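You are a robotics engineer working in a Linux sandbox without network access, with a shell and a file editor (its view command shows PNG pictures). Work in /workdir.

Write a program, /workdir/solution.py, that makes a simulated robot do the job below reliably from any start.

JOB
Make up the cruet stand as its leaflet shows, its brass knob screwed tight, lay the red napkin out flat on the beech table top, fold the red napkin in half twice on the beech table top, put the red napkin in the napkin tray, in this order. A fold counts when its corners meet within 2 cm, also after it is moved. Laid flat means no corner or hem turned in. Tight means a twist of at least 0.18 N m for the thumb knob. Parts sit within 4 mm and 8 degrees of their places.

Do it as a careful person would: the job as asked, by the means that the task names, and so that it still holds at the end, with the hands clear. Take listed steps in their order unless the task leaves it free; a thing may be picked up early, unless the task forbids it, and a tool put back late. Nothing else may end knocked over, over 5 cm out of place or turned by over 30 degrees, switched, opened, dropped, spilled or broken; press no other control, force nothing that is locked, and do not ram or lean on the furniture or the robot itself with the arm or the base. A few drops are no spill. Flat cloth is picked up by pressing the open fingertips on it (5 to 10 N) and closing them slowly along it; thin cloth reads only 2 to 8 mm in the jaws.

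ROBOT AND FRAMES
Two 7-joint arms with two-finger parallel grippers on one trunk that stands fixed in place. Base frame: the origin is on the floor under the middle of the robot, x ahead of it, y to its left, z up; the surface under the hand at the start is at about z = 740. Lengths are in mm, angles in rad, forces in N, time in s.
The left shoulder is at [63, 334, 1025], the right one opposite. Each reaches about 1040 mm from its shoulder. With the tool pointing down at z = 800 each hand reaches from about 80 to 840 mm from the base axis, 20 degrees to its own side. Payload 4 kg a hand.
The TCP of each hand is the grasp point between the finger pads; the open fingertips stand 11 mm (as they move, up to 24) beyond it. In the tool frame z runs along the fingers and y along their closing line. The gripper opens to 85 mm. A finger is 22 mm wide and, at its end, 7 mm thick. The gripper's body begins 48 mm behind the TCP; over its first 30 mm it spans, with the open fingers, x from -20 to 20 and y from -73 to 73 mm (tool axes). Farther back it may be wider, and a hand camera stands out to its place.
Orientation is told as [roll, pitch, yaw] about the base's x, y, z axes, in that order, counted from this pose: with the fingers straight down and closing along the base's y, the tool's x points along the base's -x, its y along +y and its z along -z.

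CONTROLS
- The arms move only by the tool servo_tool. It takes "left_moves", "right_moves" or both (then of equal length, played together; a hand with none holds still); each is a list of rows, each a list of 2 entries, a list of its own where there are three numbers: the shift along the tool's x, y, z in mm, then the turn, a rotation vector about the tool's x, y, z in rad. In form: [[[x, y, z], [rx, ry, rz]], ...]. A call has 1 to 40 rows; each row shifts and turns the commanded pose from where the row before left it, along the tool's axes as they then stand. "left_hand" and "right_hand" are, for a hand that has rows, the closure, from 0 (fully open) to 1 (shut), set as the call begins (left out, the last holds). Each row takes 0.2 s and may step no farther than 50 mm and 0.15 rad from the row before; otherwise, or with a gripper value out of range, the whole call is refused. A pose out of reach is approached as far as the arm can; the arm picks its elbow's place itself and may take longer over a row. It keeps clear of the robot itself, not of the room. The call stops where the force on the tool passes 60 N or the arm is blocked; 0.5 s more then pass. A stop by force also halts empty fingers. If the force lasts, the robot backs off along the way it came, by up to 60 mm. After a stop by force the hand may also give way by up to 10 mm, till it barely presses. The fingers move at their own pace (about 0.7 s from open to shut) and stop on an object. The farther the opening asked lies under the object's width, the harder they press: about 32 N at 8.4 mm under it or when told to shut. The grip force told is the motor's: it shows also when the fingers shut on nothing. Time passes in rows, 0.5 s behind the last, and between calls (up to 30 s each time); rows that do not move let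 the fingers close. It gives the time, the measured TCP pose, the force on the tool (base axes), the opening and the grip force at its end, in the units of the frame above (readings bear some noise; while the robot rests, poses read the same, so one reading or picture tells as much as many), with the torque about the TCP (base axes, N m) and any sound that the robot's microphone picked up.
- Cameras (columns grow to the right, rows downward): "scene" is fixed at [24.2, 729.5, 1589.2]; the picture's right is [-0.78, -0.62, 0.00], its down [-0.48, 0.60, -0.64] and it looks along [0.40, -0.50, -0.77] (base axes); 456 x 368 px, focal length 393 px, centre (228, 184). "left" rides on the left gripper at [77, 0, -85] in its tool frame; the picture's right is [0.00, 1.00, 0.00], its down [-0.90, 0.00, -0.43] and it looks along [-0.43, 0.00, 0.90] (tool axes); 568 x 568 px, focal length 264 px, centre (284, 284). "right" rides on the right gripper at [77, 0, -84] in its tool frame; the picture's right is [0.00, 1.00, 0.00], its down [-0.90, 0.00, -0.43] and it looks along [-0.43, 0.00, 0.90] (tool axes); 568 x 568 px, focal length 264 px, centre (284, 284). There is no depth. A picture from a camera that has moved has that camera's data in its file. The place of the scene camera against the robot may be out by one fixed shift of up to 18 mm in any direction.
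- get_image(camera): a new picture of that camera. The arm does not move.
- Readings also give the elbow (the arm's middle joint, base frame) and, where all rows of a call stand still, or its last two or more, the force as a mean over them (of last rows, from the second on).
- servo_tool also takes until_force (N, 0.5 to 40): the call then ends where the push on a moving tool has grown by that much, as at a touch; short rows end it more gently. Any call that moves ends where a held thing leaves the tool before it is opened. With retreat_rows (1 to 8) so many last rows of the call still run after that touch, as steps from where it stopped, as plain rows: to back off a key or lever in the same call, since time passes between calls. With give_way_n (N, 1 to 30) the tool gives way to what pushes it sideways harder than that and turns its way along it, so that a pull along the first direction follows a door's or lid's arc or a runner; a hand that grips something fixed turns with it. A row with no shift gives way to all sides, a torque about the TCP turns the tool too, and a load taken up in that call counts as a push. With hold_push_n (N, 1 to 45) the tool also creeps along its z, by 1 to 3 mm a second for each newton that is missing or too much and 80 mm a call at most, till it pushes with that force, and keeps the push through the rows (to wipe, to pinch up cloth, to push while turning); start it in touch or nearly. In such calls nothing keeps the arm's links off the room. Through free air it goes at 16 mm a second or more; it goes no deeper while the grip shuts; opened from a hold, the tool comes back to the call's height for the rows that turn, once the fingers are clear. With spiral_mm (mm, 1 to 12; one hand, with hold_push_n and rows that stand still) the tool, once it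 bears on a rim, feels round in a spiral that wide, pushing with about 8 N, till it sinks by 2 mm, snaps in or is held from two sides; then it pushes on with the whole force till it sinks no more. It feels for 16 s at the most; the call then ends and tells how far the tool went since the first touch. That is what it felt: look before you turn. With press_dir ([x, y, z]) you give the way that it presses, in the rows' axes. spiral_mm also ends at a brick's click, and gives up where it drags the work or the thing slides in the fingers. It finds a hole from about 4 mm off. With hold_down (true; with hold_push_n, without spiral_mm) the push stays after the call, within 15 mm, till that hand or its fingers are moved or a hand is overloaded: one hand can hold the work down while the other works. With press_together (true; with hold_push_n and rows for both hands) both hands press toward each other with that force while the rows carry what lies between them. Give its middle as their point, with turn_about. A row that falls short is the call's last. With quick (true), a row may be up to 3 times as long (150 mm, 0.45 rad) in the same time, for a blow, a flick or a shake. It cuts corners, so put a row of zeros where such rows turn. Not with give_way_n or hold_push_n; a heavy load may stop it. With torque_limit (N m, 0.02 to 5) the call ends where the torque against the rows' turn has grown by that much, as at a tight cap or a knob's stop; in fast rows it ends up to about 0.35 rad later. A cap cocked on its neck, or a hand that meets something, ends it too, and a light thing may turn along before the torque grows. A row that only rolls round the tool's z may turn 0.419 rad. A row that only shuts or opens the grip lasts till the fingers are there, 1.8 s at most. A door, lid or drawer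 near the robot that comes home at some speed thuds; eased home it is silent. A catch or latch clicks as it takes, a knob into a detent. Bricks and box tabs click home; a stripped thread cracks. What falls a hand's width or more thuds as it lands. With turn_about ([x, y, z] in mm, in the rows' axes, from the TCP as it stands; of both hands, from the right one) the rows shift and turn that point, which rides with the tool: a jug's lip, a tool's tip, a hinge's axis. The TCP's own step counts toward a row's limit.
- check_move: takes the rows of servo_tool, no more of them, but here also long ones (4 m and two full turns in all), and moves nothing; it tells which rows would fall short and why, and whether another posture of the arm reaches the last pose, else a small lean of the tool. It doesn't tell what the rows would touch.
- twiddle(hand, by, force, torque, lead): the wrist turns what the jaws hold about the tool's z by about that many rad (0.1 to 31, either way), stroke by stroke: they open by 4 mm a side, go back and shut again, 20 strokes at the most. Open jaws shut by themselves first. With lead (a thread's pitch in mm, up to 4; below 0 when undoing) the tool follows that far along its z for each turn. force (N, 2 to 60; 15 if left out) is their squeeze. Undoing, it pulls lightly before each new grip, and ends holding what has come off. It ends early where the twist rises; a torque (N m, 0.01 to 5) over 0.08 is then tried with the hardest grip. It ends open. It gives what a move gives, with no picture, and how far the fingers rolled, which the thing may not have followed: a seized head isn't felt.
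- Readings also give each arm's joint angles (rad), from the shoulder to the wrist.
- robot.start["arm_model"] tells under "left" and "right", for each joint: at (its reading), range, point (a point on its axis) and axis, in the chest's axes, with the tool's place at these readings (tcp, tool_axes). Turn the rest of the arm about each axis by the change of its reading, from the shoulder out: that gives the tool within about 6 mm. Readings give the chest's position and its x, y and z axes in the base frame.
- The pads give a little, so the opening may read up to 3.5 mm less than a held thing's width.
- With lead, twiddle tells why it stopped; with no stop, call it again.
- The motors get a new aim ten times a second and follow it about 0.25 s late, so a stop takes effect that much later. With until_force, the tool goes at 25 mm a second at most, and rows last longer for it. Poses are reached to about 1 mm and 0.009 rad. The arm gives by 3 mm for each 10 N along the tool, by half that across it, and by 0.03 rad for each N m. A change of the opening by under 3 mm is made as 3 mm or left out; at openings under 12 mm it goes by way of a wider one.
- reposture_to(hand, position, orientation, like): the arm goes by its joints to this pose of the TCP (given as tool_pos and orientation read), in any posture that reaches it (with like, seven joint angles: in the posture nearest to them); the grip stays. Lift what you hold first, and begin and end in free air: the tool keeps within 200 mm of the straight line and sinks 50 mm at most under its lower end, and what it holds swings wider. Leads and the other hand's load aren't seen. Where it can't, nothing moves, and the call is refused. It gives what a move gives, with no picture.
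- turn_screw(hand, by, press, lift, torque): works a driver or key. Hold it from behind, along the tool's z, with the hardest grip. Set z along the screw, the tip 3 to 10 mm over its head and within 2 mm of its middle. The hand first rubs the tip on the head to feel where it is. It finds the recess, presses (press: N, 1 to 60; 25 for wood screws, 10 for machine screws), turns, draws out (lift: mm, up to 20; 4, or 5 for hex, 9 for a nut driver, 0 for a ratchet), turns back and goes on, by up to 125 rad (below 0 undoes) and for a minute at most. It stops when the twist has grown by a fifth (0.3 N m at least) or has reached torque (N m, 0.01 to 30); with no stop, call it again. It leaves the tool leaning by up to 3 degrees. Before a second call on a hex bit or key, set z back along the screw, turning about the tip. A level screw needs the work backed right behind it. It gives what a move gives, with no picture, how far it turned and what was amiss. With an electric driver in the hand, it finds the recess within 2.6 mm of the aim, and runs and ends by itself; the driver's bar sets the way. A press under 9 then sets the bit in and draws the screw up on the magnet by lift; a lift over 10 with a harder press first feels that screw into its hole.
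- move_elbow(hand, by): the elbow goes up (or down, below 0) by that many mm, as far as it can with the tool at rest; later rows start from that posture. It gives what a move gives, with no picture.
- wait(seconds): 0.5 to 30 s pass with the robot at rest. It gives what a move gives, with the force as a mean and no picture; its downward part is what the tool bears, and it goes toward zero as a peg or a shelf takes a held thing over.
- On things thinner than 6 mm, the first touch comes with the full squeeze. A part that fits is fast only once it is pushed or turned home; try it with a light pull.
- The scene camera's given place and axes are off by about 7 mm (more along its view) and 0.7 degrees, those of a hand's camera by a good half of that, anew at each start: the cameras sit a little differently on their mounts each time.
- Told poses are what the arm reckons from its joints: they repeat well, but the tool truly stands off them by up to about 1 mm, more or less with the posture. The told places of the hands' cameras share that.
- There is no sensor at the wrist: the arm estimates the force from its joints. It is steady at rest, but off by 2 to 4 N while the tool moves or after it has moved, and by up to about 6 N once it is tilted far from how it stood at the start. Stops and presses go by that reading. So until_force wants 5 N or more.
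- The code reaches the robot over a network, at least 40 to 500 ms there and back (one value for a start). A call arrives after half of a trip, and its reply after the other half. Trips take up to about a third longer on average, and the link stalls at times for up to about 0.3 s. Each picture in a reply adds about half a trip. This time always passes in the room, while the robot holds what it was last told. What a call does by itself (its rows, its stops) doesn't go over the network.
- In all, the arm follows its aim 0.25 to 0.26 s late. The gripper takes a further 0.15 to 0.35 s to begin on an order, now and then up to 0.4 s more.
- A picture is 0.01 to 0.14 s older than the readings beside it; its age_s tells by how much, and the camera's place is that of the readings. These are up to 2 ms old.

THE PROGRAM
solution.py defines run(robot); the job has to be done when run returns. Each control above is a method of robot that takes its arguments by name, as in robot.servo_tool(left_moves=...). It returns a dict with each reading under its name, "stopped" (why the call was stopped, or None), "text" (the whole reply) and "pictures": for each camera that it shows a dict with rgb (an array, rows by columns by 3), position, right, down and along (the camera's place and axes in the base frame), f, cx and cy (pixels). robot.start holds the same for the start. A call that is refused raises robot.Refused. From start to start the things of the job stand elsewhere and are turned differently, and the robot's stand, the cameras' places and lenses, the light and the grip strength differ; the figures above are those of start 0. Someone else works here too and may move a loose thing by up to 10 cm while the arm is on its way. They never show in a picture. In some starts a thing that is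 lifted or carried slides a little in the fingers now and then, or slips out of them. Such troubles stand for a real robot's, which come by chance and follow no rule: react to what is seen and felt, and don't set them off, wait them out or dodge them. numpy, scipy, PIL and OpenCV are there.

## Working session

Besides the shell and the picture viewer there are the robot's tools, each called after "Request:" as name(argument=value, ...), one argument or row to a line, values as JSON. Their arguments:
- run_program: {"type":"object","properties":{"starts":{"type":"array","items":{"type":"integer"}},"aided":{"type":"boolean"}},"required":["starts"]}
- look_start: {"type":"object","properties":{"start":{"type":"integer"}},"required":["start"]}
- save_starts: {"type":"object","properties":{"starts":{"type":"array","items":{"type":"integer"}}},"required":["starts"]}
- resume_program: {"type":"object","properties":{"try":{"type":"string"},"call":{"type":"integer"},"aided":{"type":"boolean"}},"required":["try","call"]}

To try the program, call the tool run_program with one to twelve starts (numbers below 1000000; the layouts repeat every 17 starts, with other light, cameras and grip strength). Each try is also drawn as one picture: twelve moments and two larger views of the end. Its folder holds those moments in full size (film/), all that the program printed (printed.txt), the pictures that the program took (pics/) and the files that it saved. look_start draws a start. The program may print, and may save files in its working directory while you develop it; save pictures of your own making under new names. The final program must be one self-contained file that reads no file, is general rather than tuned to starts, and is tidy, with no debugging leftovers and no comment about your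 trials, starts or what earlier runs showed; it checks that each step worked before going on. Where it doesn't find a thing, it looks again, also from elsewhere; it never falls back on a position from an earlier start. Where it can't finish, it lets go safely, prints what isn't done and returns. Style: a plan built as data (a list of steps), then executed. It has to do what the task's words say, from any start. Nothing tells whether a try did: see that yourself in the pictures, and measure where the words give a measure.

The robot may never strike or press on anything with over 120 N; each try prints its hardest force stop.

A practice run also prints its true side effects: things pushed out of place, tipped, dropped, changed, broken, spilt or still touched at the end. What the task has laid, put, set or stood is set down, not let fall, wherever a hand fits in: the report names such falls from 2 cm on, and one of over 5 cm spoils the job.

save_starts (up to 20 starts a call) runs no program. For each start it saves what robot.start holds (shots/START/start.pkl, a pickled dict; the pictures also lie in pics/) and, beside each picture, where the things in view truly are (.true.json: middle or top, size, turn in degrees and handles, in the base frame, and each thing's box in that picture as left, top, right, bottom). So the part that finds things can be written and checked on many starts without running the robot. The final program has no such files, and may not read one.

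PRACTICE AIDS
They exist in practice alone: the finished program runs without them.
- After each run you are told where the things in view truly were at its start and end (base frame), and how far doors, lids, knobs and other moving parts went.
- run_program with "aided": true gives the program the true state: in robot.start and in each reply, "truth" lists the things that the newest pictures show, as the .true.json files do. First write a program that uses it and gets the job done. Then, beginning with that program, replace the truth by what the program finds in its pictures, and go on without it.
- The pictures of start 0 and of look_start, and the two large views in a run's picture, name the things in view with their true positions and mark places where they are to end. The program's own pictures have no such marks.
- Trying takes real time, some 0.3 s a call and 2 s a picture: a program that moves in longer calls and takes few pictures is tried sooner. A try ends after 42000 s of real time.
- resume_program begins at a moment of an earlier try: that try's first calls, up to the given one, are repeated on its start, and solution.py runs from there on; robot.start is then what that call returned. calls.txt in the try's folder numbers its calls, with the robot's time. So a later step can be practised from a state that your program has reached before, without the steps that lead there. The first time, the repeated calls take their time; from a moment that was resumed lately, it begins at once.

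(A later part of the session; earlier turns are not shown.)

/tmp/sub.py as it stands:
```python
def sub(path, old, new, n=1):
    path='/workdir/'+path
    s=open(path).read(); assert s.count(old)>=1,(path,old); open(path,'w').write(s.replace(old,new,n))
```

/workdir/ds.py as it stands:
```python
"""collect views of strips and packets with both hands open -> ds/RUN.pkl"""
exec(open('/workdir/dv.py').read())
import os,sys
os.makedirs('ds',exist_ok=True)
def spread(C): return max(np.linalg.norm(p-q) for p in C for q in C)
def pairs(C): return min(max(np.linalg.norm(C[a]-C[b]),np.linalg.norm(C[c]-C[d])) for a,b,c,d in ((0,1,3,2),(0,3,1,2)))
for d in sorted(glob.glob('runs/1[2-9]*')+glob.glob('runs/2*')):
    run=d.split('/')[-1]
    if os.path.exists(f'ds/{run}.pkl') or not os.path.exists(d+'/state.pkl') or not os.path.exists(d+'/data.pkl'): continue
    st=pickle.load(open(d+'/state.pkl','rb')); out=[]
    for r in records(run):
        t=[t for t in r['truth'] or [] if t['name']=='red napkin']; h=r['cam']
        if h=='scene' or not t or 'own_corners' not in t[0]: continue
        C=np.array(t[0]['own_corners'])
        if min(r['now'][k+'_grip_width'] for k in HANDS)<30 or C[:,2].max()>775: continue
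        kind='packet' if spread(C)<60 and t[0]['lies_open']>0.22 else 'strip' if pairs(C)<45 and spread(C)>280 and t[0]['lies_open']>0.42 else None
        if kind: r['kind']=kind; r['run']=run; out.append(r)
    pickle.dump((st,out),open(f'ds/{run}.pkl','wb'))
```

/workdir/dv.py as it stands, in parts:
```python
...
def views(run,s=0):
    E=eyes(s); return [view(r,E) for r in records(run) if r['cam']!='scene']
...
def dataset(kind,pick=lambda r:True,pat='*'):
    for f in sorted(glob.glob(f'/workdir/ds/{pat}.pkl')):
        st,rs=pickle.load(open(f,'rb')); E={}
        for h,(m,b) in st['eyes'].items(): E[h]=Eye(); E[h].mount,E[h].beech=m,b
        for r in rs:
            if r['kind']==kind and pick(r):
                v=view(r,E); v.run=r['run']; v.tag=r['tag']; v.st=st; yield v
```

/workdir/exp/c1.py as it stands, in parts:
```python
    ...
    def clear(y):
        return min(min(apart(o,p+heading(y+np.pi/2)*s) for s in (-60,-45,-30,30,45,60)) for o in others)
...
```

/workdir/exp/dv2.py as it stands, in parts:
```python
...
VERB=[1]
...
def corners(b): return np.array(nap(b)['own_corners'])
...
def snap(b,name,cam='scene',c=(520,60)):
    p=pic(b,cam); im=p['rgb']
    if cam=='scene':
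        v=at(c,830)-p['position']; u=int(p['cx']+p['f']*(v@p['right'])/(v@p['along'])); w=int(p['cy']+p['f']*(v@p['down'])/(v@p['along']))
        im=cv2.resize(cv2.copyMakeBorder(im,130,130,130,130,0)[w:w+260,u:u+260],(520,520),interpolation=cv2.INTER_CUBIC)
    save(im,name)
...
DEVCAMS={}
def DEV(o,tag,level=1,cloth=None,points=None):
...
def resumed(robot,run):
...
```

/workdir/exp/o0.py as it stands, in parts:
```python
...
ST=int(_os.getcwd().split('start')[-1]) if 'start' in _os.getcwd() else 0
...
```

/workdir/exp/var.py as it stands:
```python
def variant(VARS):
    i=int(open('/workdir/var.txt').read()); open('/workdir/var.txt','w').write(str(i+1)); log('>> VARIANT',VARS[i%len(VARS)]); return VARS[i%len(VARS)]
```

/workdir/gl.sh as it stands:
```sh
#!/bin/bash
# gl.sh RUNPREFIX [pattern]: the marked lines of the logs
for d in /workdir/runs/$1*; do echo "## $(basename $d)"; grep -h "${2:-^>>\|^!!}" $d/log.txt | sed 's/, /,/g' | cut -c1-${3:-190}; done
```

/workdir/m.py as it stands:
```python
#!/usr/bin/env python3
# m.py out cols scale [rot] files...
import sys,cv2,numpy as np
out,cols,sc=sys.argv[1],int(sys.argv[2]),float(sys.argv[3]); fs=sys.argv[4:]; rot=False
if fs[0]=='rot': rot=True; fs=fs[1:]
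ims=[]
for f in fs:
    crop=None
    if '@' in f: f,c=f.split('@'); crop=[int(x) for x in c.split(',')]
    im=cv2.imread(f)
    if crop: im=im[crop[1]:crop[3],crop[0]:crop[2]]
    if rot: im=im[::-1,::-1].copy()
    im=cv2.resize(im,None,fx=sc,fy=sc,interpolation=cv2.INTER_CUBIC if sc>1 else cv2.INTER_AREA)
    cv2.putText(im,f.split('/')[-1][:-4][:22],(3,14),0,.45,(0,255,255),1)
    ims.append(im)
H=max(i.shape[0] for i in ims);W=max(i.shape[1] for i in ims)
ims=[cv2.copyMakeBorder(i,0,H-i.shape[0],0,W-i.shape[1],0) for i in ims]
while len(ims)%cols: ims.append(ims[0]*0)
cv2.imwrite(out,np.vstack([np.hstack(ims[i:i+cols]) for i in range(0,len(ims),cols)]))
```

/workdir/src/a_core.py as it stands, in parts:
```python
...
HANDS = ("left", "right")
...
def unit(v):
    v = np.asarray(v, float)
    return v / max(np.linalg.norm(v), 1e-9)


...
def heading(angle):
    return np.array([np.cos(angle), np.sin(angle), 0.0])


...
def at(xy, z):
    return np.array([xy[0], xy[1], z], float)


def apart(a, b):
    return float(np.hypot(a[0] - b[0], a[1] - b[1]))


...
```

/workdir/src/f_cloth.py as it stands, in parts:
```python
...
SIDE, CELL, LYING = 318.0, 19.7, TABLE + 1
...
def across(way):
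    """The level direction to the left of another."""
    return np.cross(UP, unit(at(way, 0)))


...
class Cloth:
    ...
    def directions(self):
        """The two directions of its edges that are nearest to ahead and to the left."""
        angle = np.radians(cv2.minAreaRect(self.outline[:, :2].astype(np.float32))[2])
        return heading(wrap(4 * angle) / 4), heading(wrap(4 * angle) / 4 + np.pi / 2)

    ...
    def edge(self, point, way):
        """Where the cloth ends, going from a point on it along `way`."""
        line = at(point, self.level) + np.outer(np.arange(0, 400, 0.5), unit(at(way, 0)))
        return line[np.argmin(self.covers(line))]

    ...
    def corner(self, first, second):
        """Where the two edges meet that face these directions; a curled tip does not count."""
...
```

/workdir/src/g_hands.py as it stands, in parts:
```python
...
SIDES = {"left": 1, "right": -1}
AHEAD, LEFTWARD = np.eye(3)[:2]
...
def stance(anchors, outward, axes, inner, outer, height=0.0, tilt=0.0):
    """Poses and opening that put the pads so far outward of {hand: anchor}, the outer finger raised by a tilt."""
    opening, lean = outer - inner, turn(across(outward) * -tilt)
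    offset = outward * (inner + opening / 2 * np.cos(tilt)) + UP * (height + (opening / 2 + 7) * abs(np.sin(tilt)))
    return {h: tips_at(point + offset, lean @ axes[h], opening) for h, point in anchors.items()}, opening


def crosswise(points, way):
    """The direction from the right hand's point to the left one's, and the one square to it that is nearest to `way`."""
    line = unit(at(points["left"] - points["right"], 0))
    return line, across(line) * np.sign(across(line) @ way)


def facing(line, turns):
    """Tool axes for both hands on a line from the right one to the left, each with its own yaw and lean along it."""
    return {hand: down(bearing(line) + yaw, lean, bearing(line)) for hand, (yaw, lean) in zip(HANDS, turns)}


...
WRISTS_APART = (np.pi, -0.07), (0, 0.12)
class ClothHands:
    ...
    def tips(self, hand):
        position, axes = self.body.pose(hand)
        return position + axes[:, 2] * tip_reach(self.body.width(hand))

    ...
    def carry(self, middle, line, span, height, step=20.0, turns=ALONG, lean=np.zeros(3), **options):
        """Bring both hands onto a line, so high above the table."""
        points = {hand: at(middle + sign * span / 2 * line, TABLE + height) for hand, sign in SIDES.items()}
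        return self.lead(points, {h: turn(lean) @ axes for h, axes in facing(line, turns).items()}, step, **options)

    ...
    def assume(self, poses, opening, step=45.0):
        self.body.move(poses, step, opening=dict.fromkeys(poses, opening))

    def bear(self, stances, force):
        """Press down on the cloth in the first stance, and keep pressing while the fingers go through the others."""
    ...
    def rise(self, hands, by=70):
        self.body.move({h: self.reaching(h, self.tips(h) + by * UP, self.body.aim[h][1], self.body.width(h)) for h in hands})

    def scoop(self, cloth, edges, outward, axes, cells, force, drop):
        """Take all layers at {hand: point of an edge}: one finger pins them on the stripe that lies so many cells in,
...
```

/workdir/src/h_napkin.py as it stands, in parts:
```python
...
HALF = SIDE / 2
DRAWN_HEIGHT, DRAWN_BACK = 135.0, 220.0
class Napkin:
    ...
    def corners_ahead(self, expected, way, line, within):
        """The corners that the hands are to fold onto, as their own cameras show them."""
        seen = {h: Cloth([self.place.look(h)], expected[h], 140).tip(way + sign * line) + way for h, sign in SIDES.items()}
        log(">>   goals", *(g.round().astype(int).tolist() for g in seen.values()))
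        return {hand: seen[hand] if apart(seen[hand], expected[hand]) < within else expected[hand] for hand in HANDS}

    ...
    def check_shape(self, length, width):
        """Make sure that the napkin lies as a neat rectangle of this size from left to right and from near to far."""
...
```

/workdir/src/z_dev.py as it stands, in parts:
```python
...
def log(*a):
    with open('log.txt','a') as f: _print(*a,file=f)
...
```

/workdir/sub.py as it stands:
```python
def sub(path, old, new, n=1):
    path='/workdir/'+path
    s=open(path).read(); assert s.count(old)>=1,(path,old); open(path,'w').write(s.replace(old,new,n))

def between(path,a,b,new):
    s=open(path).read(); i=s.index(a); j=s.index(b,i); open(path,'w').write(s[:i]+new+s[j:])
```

View /workdir/v/a.png

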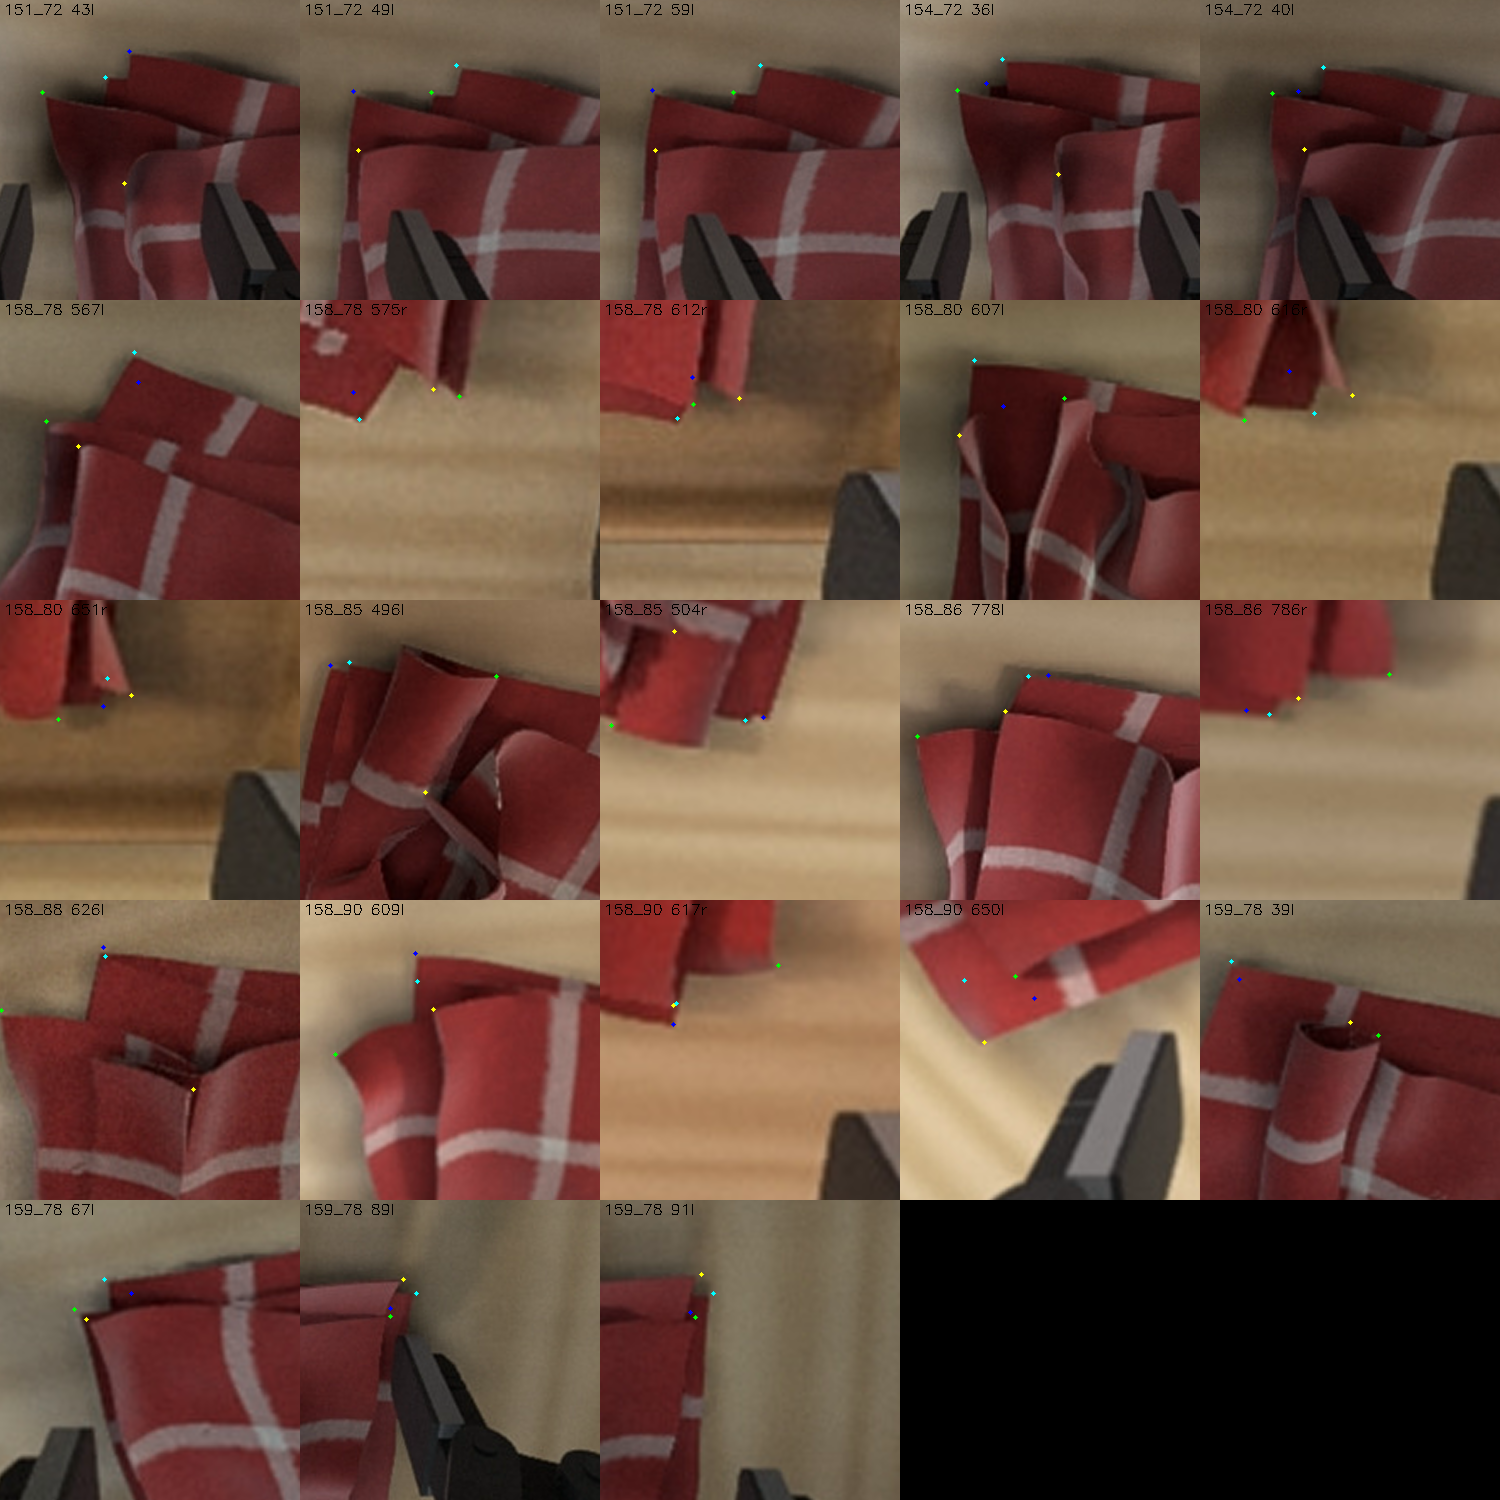

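```bash
cd /workdir; ls exp | tr '\n' ' '
```

```text
boxes1.pkl boxes13.pkl boxes16.pkl boxes4.pkl boxes8.pkl boxes9.pkl c1.py c2.py c3.py c4.py c5.py cl.py common.py dv2.py e1.py e10.py e2.py e3.py e4.py e5.py e6.py e7.py e8.py e9.py f1.py f2.py fl.py flip.py full.py g1.py g10.py g11.py g12.py g13.py g14.py g15.py g2.py g3.py g4.py g5.py g6.py g7.py g8.py g9.py h1.py h2.py h3.py h4.py h5.py h6.py i1.py i2.py i3.py i4.py j1.py j2.py j3.py j4.py j5.py j6.py j7.py j8.py j9.py k1.py k2.py k3.py k4.py k5.py k6.py k7.py k8.py l1.py l2.py loop.py m1.py m2.py m3.py m4.py n1.py n2.py n3.py n4.py n5.py nd.py o0.py o1.py o2.py o3.py o4.py old_classical.txt old_foldline.txt old_g_hands2.txt old_g_napkin.txt old_h_napkin2.txt old_halve.txt old_hands2.txt old_hands3.txt old_hands4.txt old_napkin2.txt old_napkin3.txt old_napkin4.txt old_slay1.txt old_slay2.txt p1.py pr.py q1.py r.py r1.py t1.py t2.py t3.py var.py 
```

```bash
cd /workdir && cat exp/o0.py exp/var.py mk.sh
cat > exp/q2.py <<'E'
V=variant(eval(open('/workdir/vars.txt').read()))
def fold_s(self,insets=(35,12),tab=38,iron=True):
    hands, cloth, b = self.hands, self.cloth, self.body
    ahead, left = cloth.directions()
    ends = {h: cloth.corner(-left, sign * ahead) for h, sign in SIDES.items()}
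    line, outward = crosswise(ends, -left)
    edges = {h: cloth.edge(ends[h] - SIDES[h] * inset * line - 25 * outward, outward) for h, inset in zip(HANDS, insets)}
    hands.scoop(cloth, edges, outward, facing(line, WRISTS_APART), 2, 6, 2.2)
    start, span = np.mean([hands.tips(hand) for hand in HANDS], 0), apart(*map(hands.tips, HANDS))
    hands.carry(start, line, span, 60, 20, WRISTS_APART); DEV(self,'lifted',2)
    hands.carry(self.spot, line, span, 250, 30, WRISTS_APART)
    hands.carry(self.spot+60*AHEAD, line, span, 335, 30, WRISTS_APART)
    hands.carry(self.spot+60*AHEAD, unit(line+LEFTWARD), span, 335, 30, WRISTS_APART)
    hands.carry(self.spot+60*AHEAD, LEFTWARD, span, 335, 30, WRISTS_APART); DEV(self,'hung',2)
    drawn = at([max(self.place.table.front + 35, 385), self.spot[1]], LYING)
    for along, height in ((325, 292), (245, 255), (150, 170), (85, DRAWN_HEIGHT), (0, DRAWN_HEIGHT)):
        hands.carry(drawn + along * AHEAD, LEFTWARD, span, height, 20, WRISTS_APART); DEV(self,f'a{along}',2)
    goals = {hand: drawn + 160 * AHEAD + sign * HALF/2 * LEFTWARD for hand, sign in SIDES.items()}
    for within, stops in ((70, ((102, 115), (55, 72))), (20, ((12, 38),(-5,20),(0,9)))):
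        goals = self.corners_ahead(goals, AHEAD, LEFTWARD, within)
        line, way = LEFTWARD, AHEAD
        for back, height in stops:
            hands.carry(goals['left']-(insets[0]+span/2)*line - (tab+back) * way, line, span, height, 15, WRISTS_APART)
    DEV(self,'down',2)
    axes=facing(line,WRISTS_APART); pins={h:hands.tips(h) for h in HANDS}; hands.holding=()
    if iron: hands.bear([stance(pins,way,axes,0,w,tilt=0.012) for w in (0,18,36,52)],6)
    else: hands.assume(*stance(pins,way,axes,-2,45))
    DEV(self,'opened',2); hands.rise(HANDS)
def run(robot):
    nk,b=resumed(robot,f'158_start{ST}'); log('>> began',_time.strftime('%H:%M:%S'))
    VERB[0]=2; DEVCAMS.clear(); DEVCAMS.update(lifted='l',hung='s',a325='s',a245='s',a150='s',a0='sl',down='l',opened='l')
    nk.check_shape(SIDE,HALF); C=corners(b); o=np.argsort(-C[:,1]); A,B=sorted(o[:2],key=lambda i:C[i][2]); D,Cc=sorted(o[2:],key=lambda i:C[i][2]); log('>> ABCD',A,B,Cc,D)
    fold_s(nk,**V); snap(b,'after','left'); nk.check_shape(HALF,HALF)
E
echo "[{}]" > vars.txt; echo 0 > var.txt; S=78 ./mk.sh exp/dv2.py exp/var.py exp/o0.py exp/q2.py
```

```text
# common part of fold-2 experiments on run 143's strips
VERB[0]=2
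ST=int(_os.getcwd().split('start')[-1]) if 'start' in _os.getcwd() else 0
def begin(robot):
    log('>> began',_time.strftime('%H:%M:%S'),_os.getcwd())
    return resumed(robot,f'143_start{ST}')
def both(b,name):
    ims=[pic(b,h)['rgb'][190:400,130:440] for h in HANDS]; save(np.ascontiguousarray(np.hstack(ims)),name)
    log(f'>>   {name:8s} #{_n[0]}',*brief(corners(b)))
def zoom(b,name,hands=('left',)):
    ims=[cv2.resize(pic(b,h)['rgb'][250:400,209:359],(300,300),interpolation=cv2.INTER_CUBIC) for h in hands]
    save(np.clip(np.hstack(ims).astype(np.float32)**0.8*3.6,0,255).astype(np.uint8),name)
    log(f'>>   {name:8s} #{_n[0]}',*brief(corners(b)),[b.width(h) for h in HANDS])
def variant(VARS):
    i=int(open('/workdir/var.txt').read()); open('/workdir/var.txt','w').write(str(i+1)); log('>> VARIANT',VARS[i%len(VARS)]); return VARS[i%len(VARS)]
#!/bin/bash
cd /workdir; (cat src/[a-y]_*.py src/z_dev.py; echo "S=${S:-0}"; cat "$@") > solution.py; python3 -m py_compile solution.py
```

Request:
resume_program(
  try="158_start78",
  call=531,
  aided=true,
)

```text
start 78: the program crashed; ended at 1246 s after 28 calls; force stops 0; side effects: tt napkin is still touched; picture: runs/160_start78/film.png
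truly, at the start (base frame, mm): cruet stand middle [633.0, 317.0, 803.0], turned -4.0 degrees; handle post middle [464.0, 329.0, 796.0], turned -92.0 degrees; salt shaker middle [339.0, 191.0, 778.0], turned -53.0 degrees; pepper shaker middle [556.0, 151.0, 778.0], turned -170.0 degrees; sesame oil cruet middle [529.0, 69.0, 784.0], turned -12.0 degrees; rice vinegar cruet middle [448.0, 1.0, 784.0], turned 9.0 degrees; thumb knob middle [353.0, 390.0, 751.0], turned -68.0 degrees; red napkin middle [722.0, -320.0, 770.0], its own corners [[682.0, -197.0, 759.0], [629.0, -376.0, 756.0], [782.0, -439.0, 757.0], [809.0, -262.0, 757.0]], 32% lying open; beech table top top [648.0, -50.0, 740.0], turned -90.0 degrees; napkin tray top [458.0, -370.0, 745.0], turned -90.0 degrees; peg board middle [434.0, 330.0, 755.0], turned -92.0 degrees; napkin tray middle [458.0, -370.0, 754.0], turned -90.0 degrees; leaflet middle [869.0, 173.0, 873.0], turned -87.0 degrees
truly, at the end (base frame, mm): cruet stand middle [633.0, 317.0, 803.0], turned -4.0 degrees; pepper shaker middle [669.0, 275.0, 790.0], turned -35.0 degrees; sesame oil cruet middle [595.0, 359.0, 796.0], turned -79.0 degrees; rice vinegar cruet middle [674.0, 354.0, 796.0], turned -133.0 degrees; red napkin middle [527.0, 24.0, 955.0], its own corners [[560.0, 101.0, 1076.0], [559.0, 99.0, 1087.0], [562.0, 92.0, 808.0], [543.0, 56.0, 787.0]], 8% lying open; beech table top top [648.0, -50.0, 740.0], turned -90.0 degrees; napkin tray top [458.0, -370.0, 745.0], turned -90.0 degrees; leaflet middle [869.0, 173.0, 873.0], turned -87.0 degrees
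Traceback (most recent call last):
  File "solution.py", line 2517, in run
    fold_s(nk,**V); snap(b,'after','left'); nk.check_shape(HALF,HALF)
    ~~~~~~^^^^^^^^
  File "solution.py", line 2498, in fold_s
    hands.carry(self.spot+60*AHEAD, LEFTWARD, span, 335, 30, WRISTS_APART); DEV(self,'hung',2)
    ~~~~~~~~~~~^^^^^^^^^^^^^^^^^^^^^^^^^^^^^^^^^^^^^^^^^^^^^^^^^^^^^^^^^^^
  File "solution.py", line 1734, in carry
    return self.lead(points, {h: turn(lean) @ axes for h, axes in facing(line, turns).items()}, step, **options)
           ~~~~~~~~~^^^^^^^^^^^^^^^^^^^^^^^^^^^^^^^^^^^^^^^^^^^^^^^^^^^^^^^^^^^^^^^^^^^^^^^^^^^^^^^^^^^^^^^^^^^^
  File "solution.py", line 1725, in lead
    touched = self.body.move(poses, step, **options)
  File "solution.py", line 235, in move
    return self.play({h: glide(self.aim[h], g, count, spins[h]) for h, g in goals.items()}, **options)
           ~~~~~~~~~^^^^^^^^^^^^^^^^^^^^^^^^^^^^^^^^^^^^^^^^^^^^^^^^^^^^^^^^^^^^^^^^^^^^^^^^^^^^^^^^^^
  File "solution.py", line 196, in play
    raise OutOfReach(f"the {hand} hand cannot reach {np.round(aim_p)}")
<run_path>.OutOfReach: the right hand cannot reach [ 540.  -23. 1099.]
```

```bash
cd /workdir && ./gl.sh 160; tail -5 runs/160*/log.txt | cut -c1-700; python3 m.py v/a.png 2 1 $(ls runs/160*/film/* | tail -3)
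```

```text
## 160_start78
>> VARIANT {}
>> began 20:41:27
>> strip call 3 t 1205.7 open 0.52 area 0.477 32 [545,172,741] [1,6,5] 01 [553,-145,741] [3,10,1]
>>   size [327. 168.] 0.95
>> ABCD 3 2 1 0
>>   bite 49
>>   bite 47
>>   scooped  #22 32 [545,172,741] [5,3,5] 01 [554,-89,747] [-3,-1,10] tips [([526,-85,744],2.3),([426,-85,749],2.7)]
>>   lifted   #24 32 [545,168,741] [11,-5,5] 01 [554,-92,802] [-3,0,10] tips [([526,-89,799],2.3),([426,-80,800],2.7)]
>>   lifted   #24 32 [545, 168, 741] [11, -5, 5] 01 [554, -92, 802] [-3, 0, 10] tips [([526, -89, 799], 2.3), ([426, -80, 800], 2.7)]
#25 1239.1 servo L8 [531.2, 25.3, 1012.8] [-0.0, -0.08, 3.06] q[1.0, 0.2, 1.6, -0.6] F[-1, -1, -2] w2.3 g27.3 R8 [427.9, 35.5, 1013.8] [-0.01, -0.12, -0.08] q[1.3, 0.3, 1.3, 2.0] F[1, -2, -1] w2.7 g27.5  [16s] 
#26 1241.8 servo L4 [589.8, 26.5, 1097.7] [0.03, -0.0, 3.06] q[0.4, 0.6, 1.9, -0.6] F[-1, -1, -1] w2.3 g28.1 R4 [488.3, 35.3, 1098.6] [-0.01, -0.12, -0.08] q[0.9, 0.4, 1.6, 2.2] F[1, 0, -3] w2.7 g27.3  [16s] 
#27 1243.9 servo L6 [577.8, 64.8, 1097.6] [-0.01, -0.07, -2.39] q[0.6, 0.5, 1.9, -1.4] F[0, 1, -1] w2.3 g27.8 R6 [501.5, -5.1, 1099.3] [-0.0, -0.12, 0.74] q[1.0, 0.4, 1.5, 3.0] F[1, 1, 0] w2.7 g27.8  [11s] 
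#28 1246.1 servo L6 [552.3, 76.7, 1098.5] [-0.0, -0.07, -1.84] q[0.8, 0.4, 1.7, -2.0] F[1, 0, -1] w2.3 g27.6 R6 [520.7, -13.7, 1098.6] [-0.0, -0.12, 1.17] q[1.0, 1.4, 2.0, 3.1] F[2, 0, 0] w2.7 g27.8  [11s] {'right hand out of reach, approached as far as the arm can': 'row 4 (row 4: joint 6, 7 at its end (1 is at the shoulder); short by 7.0 mm and 0.122 rad)'}
```

View /workdir/v/a.png

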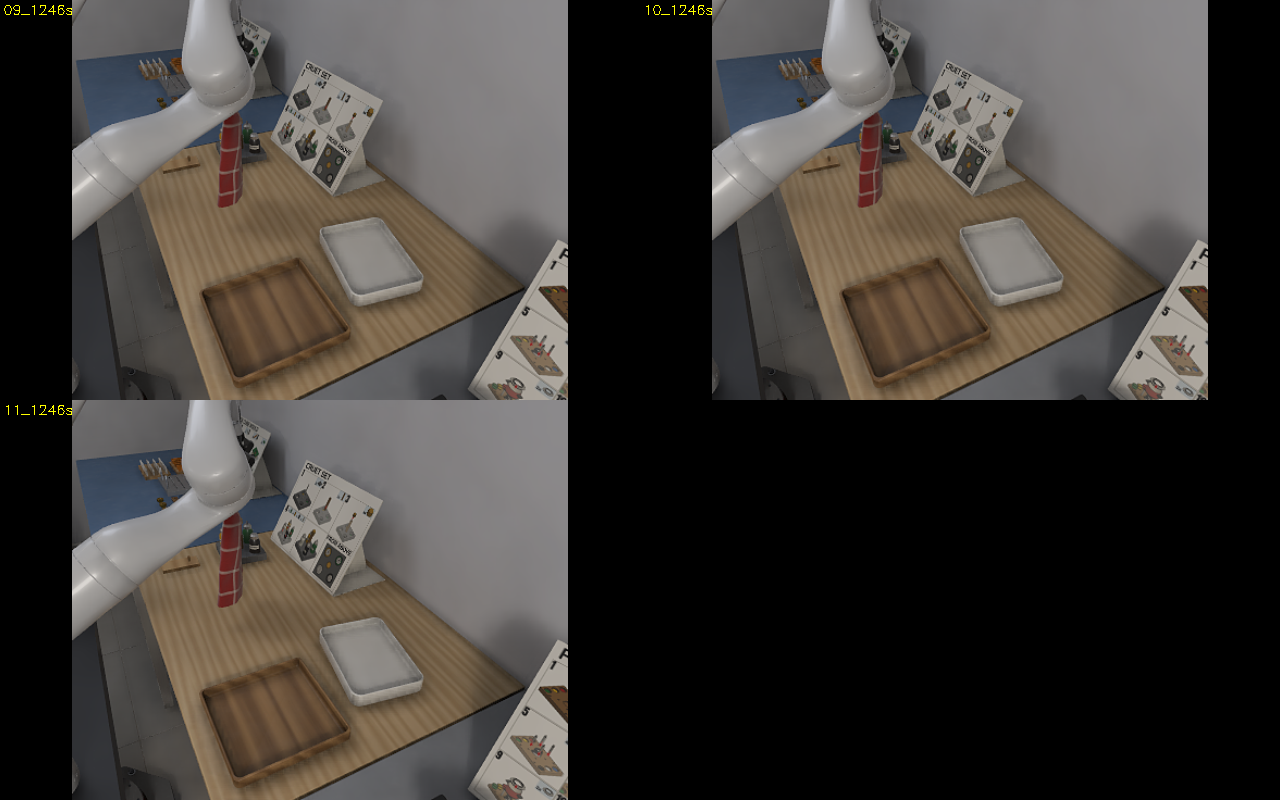

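```bash
cd /workdir && python3 - <<'E'
exec(open('/workdir/sub.py').read())
between('exp/q2.py',"    hands.carry(self.spot+60*AHEAD, line","    DEV(self,'down',2)","""    line=heading(0.3); way=-across(line); drawn=self.spot-100*way
    hands.carry(self.spot+100*way, line, span, 335, 30, WRISTS_APART); DEV(self,'hung',2)
    for along, height in ((325, 320),(310, 292), (245, 255), (150, 170), (85, DRAWN_HEIGHT), (0, DRAWN_HEIGHT)):
        hands.carry(drawn + along * way, line, span, height, 20, WRISTS_APART); DEV(self,f'a{along}',2)
    goals = {hand: drawn + 160 * way + sign * HALF/2 * line for hand, sign in SIDES.items()}
    for within, stops in ((70, ((102, 115), (55, 72))), (20, ((12, 38),(-5,20),(0,9)))):
        goals = self.corners_ahead(goals, way, line, within)
        for back, height in stops:
            hands.carry(goals['left']-(insets[0]+span/2)*line - (tab+back) * way, line, span, height, 15, WRISTS_APART)
""")
E
grep -n "DEV(self,'down'" exp/q2.py; S=78 ./mk.sh exp/dv2.py exp/var.py exp/o0.py exp/q2.py
```

```text
21:    DEV(self,'down',2)
```

Request:
resume_program(
  try="158_start78",
  call=531,
  aided=true,
)

```text
start 78: the program crashed; ended at 1281 s after 60 calls; force stops 0; side effects: none; picture: runs/161_start78/film.png
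truly, at the start (base frame, mm): cruet stand middle [633.0, 317.0, 803.0], turned -4.0 degrees; handle post middle [464.0, 329.0, 796.0], turned -92.0 degrees; salt shaker middle [339.0, 191.0, 778.0], turned -53.0 degrees; pepper shaker middle [556.0, 151.0, 778.0], turned -170.0 degrees; sesame oil cruet middle [529.0, 69.0, 784.0], turned -12.0 degrees; rice vinegar cruet middle [448.0, 1.0, 784.0], turned 9.0 degrees; thumb knob middle [353.0, 390.0, 751.0], turned -68.0 degrees; red napkin middle [722.0, -320.0, 770.0], its own corners [[682.0, -197.0, 759.0], [629.0, -376.0, 756.0], [782.0, -439.0, 757.0], [809.0, -262.0, 757.0]], 32% lying open; beech table top top [648.0, -50.0, 740.0], turned -90.0 degrees; napkin tray top [458.0, -370.0, 745.0], turned -90.0 degrees; peg board middle [434.0, 330.0, 755.0], turned -92.0 degrees; napkin tray middle [458.0, -370.0, 754.0], turned -90.0 degrees; leaflet middle [869.0, 173.0, 873.0], turned -87.0 degrees
truly, at the end (base frame, mm): cruet stand middle [633.0, 317.0, 803.0], turned -4.0 degrees; handle post middle [632.0, 317.0, 810.0], turned -90.0 degrees; salt shaker middle [591.0, 280.0, 790.0], turned -15.0 degrees; pepper shaker middle [669.0, 275.0, 790.0], turned -35.0 degrees; sesame oil cruet middle [595.0, 359.0, 796.0], turned -79.0 degrees; rice vinegar cruet middle [674.0, 354.0, 796.0], turned -133.0 degrees; thumb knob middle [633.0, 317.0, 865.0], turned 38.0 degrees; red napkin middle [428.0, 14.0, 749.0], its own corners [[443.0, 14.0, 742.0], [537.0, 3.0, 742.0], [555.0, -18.0, 741.0], [396.0, -111.0, 742.0]], 32% lying open; beech table top top [648.0, -50.0, 740.0], turned -90.0 degrees; napkin tray top [458.0, -370.0, 745.0], turned -90.0 degrees; peg board middle [434.0, 330.0, 755.0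], turned -92.0 degrees
Traceback (most recent call last):
  File "solution.py", line 2514, in run
    fold_s(nk,**V); snap(b,'after','left'); nk.check_shape(HALF,HALF)
                                            ~~~~~~~~~~~~~~^^^^^^^^^^^
  File "solution.py", line 2229, in check_shape
    raise Failed("the corners of the napkin do not meet")
<run_path>.Failed: the corners of the napkin do not meet
```

```bash
cd /workdir && ./gl.sh 161; python3 m.py v/a.png 4 0.7 $(ls runs/161*/s[01]*.png | tail -12)
```

```text
## 161_start78
>> VARIANT {}
>> began 20:45:34
>> strip call 3 t 1205.8 open 0.52 area 0.476 32 [545,172,741] [1,6,5] 01 [553,-145,741] [3,10,1]
>>   size [327. 169.] 0.95
>> ABCD 3 2 1 0
>>   bite 49
>>   bite 48
>>   scooped  #19 32 [545,172,741] [6,3,5] 01 [546,-93,744] [7,-4,7] tips [([525,-86,745],9.9),([424,-85,748],2.3)]
>>   lifted   #21 [[512,-151,741],[552,-100,806],[553,165,746],[547,164,741]] tips [([525,-88,799],9.9),([424,-82,801],2.3)]
>>   hung     #24 [[515,-118,977],[585,-49,1086],[554,-47,803],[448,-105,778]] tips [([558,-52,1075],1.9),([462,-83,1076],2.3)]
>>   a325     #26 [[558,-240,964],[620,-166,1075],[598,-179,790],[485,-237,764]] tips [([595,-171,1059],1.9),([498,-202,1060],2.3)]
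>>   a310     #28 [[548,-224,934],[616,-152,1047],[590,-148,761],[482,-227,741]] tips [([590,-157,1032],1.9),([494,-187,1032],2.3)]
>>   a245     #30 [[528,-159,895],[599,-92,1006],[579,-123,741],[478,-229,743]] tips [([571,-94,995],1.9),([474,-125,995],2.3)]
>>   a150     #32 [[510,-75,814],[571,-1,919],[567,-120,741],[475,-211,755]] tips [([543,-2,910],1.9),([447,-34,910],2.3)]
>>   a85      #34 [[499,-18,787],[552,61,884],[565,-118,741],[439,-191,743]] tips [([524,59,876],1.9),([427,29,875],2.3)]
>>   a0       #37 [[474,63,786],[527,143,884],[553,-24,741],[391,-104,743]] tips [([499,140,876],1.9),([403,110,875],2.3)]
>>   goals [548,-24,741] [390,-106,741]
>>   goals [550,-13,741] [387,-103,741]
>>   down     #47 [[441,14,741],[534,15,758],[553,-12,741],[383,-102,743]] tips [([505,14,749],1.9),([409,-17,750],2.3)]
>>   opened   #52 [[444,14,743],[537,4,743],[555,-15,741],[397,-115,743]] tips [([512,-10,741],52.8),([418,-42,744],52.1)]
>> packet call 60 t 1280.3 open 0.32 area 0.291 [[443,14,742],[537,3,742],[555,-18,741],[396,-111,742]]
>>   size [173. 237.] 1.16
```

View /workdir/v/a.png

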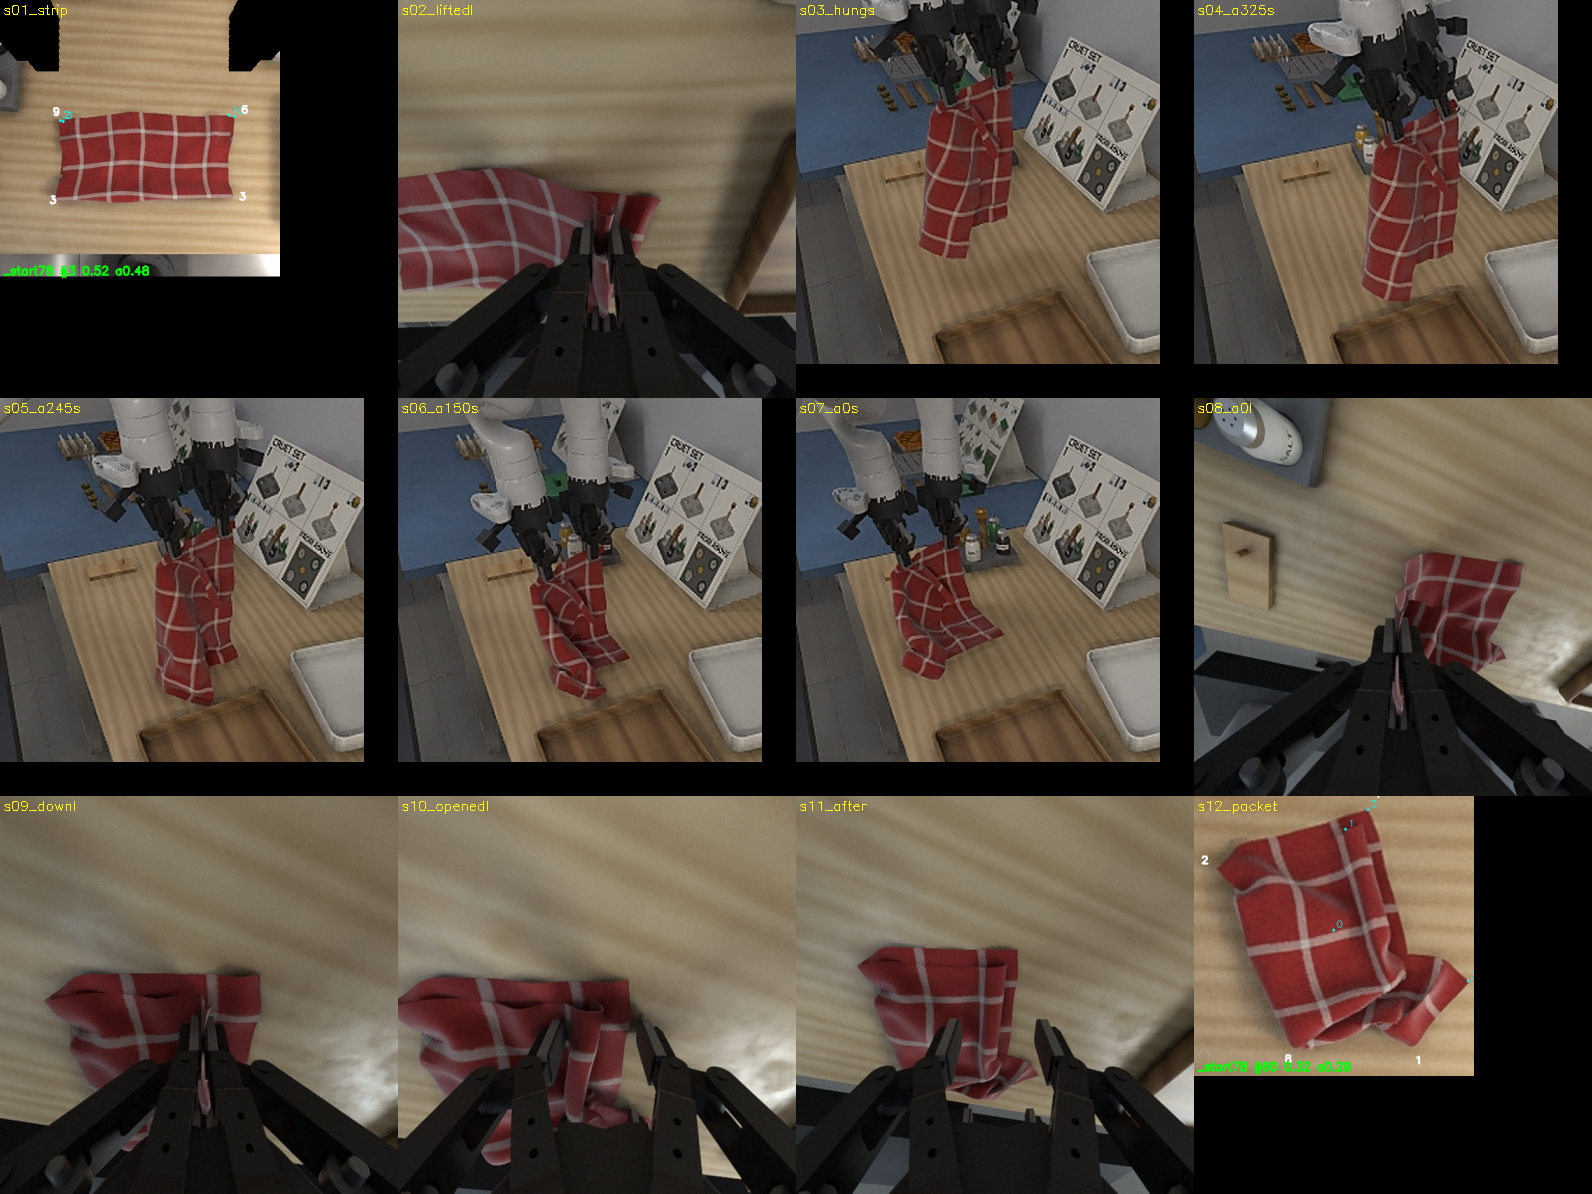

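```bash
cd /workdir && python3 - <<'E'
exec(open('/workdir/sub.py').read())
sub('exp/q2.py',"insets=(35,12)","insets=(42,12)")
between('exp/q2.py',"    if iron:","def run(robot)","""    hands.assume(*stance(pins,way,axes,-2,45)); DEV(self,'opened',2)
    hands.assume(*stance(pins,way,axes,-4,45,25)); hands.assume(*stance(pins,way,axes,-22,-8,25)); hands.assume(*stance(pins,way,axes,-22,-8,0))
    hands.bear([stance(pins,way,axes,-22,w,tilt=0.015) for w in (-8,8,22,34)],6)
    DEV(self,'opened',2); hands.rise(HANDS)
""")
sub('exp/q2.py',"    start, span =","    if max(map(b.width,HANDS))>5: raise SystemExit\n    start, span =")
E
S=78 ./mk.sh exp/dv2.py exp/var.py exp/o0.py exp/q2.py
```

```text
(no output)
```

Request:
resume_program(
  try="158_start78",
  call=531,
  aided=true,
)

```text
start 78: the program ran to its end; ended at 1283 s after 64 calls; force stops 0; side effects: none; picture: runs/162_start78/film.png
truly, at the start (base frame, mm): cruet stand middle [633.0, 317.0, 803.0], turned -4.0 degrees; handle post middle [464.0, 329.0, 796.0], turned -92.0 degrees; salt shaker middle [339.0, 191.0, 778.0], turned -53.0 degrees; pepper shaker middle [556.0, 151.0, 778.0], turned -170.0 degrees; sesame oil cruet middle [529.0, 69.0, 784.0], turned -12.0 degrees; rice vinegar cruet middle [448.0, 1.0, 784.0], turned 9.0 degrees; thumb knob middle [353.0, 390.0, 751.0], turned -68.0 degrees; red napkin middle [722.0, -320.0, 770.0], its own corners [[682.0, -197.0, 759.0], [629.0, -376.0, 756.0], [782.0, -439.0, 757.0], [809.0, -262.0, 757.0]], 32% lying open; beech table top top [648.0, -50.0, 740.0], turned -90.0 degrees; napkin tray top [458.0, -370.0, 745.0], turned -90.0 degrees; peg board middle [434.0, 330.0, 755.0], turned -92.0 degrees; napkin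 tray middle [458.0, -370.0, 754.0], turned -90.0 degrees; leaflet middle [869.0, 173.0, 873.0], turned -87.0 degrees
truly, at the end (base frame, mm): cruet stand middle [633.0, 317.0, 803.0], turned -4.0 degrees; handle post middle [632.0, 317.0, 810.0], turned -90.0 degrees; salt shaker middle [591.0, 280.0, 790.0], turned -15.0 degrees; pepper shaker middle [669.0, 275.0, 790.0], turned -35.0 degrees; sesame oil cruet middle [595.0, 359.0, 796.0], turned -79.0 degrees; rice vinegar cruet middle [674.0, 354.0, 796.0], turned -133.0 degrees; thumb knob middle [633.0, 317.0, 865.0], turned 38.0 degrees; red napkin middle [443.0, 21.0, 745.0], its own corners [[535.0, -10.0, 746.0], [538.0, -11.0, 743.0], [552.0, 1.0, 741.0], [529.0, -33.0, 741.0]], 29% lying open; beech table top top [648.0, -50.0, 740.0], turned -90.0 degrees; napkin tray top [458.0, -370.0, 745.0], turned -90.0 degrees; peg board middle [434.0, 330.0, 755.0], turned -92.0 degrees
```

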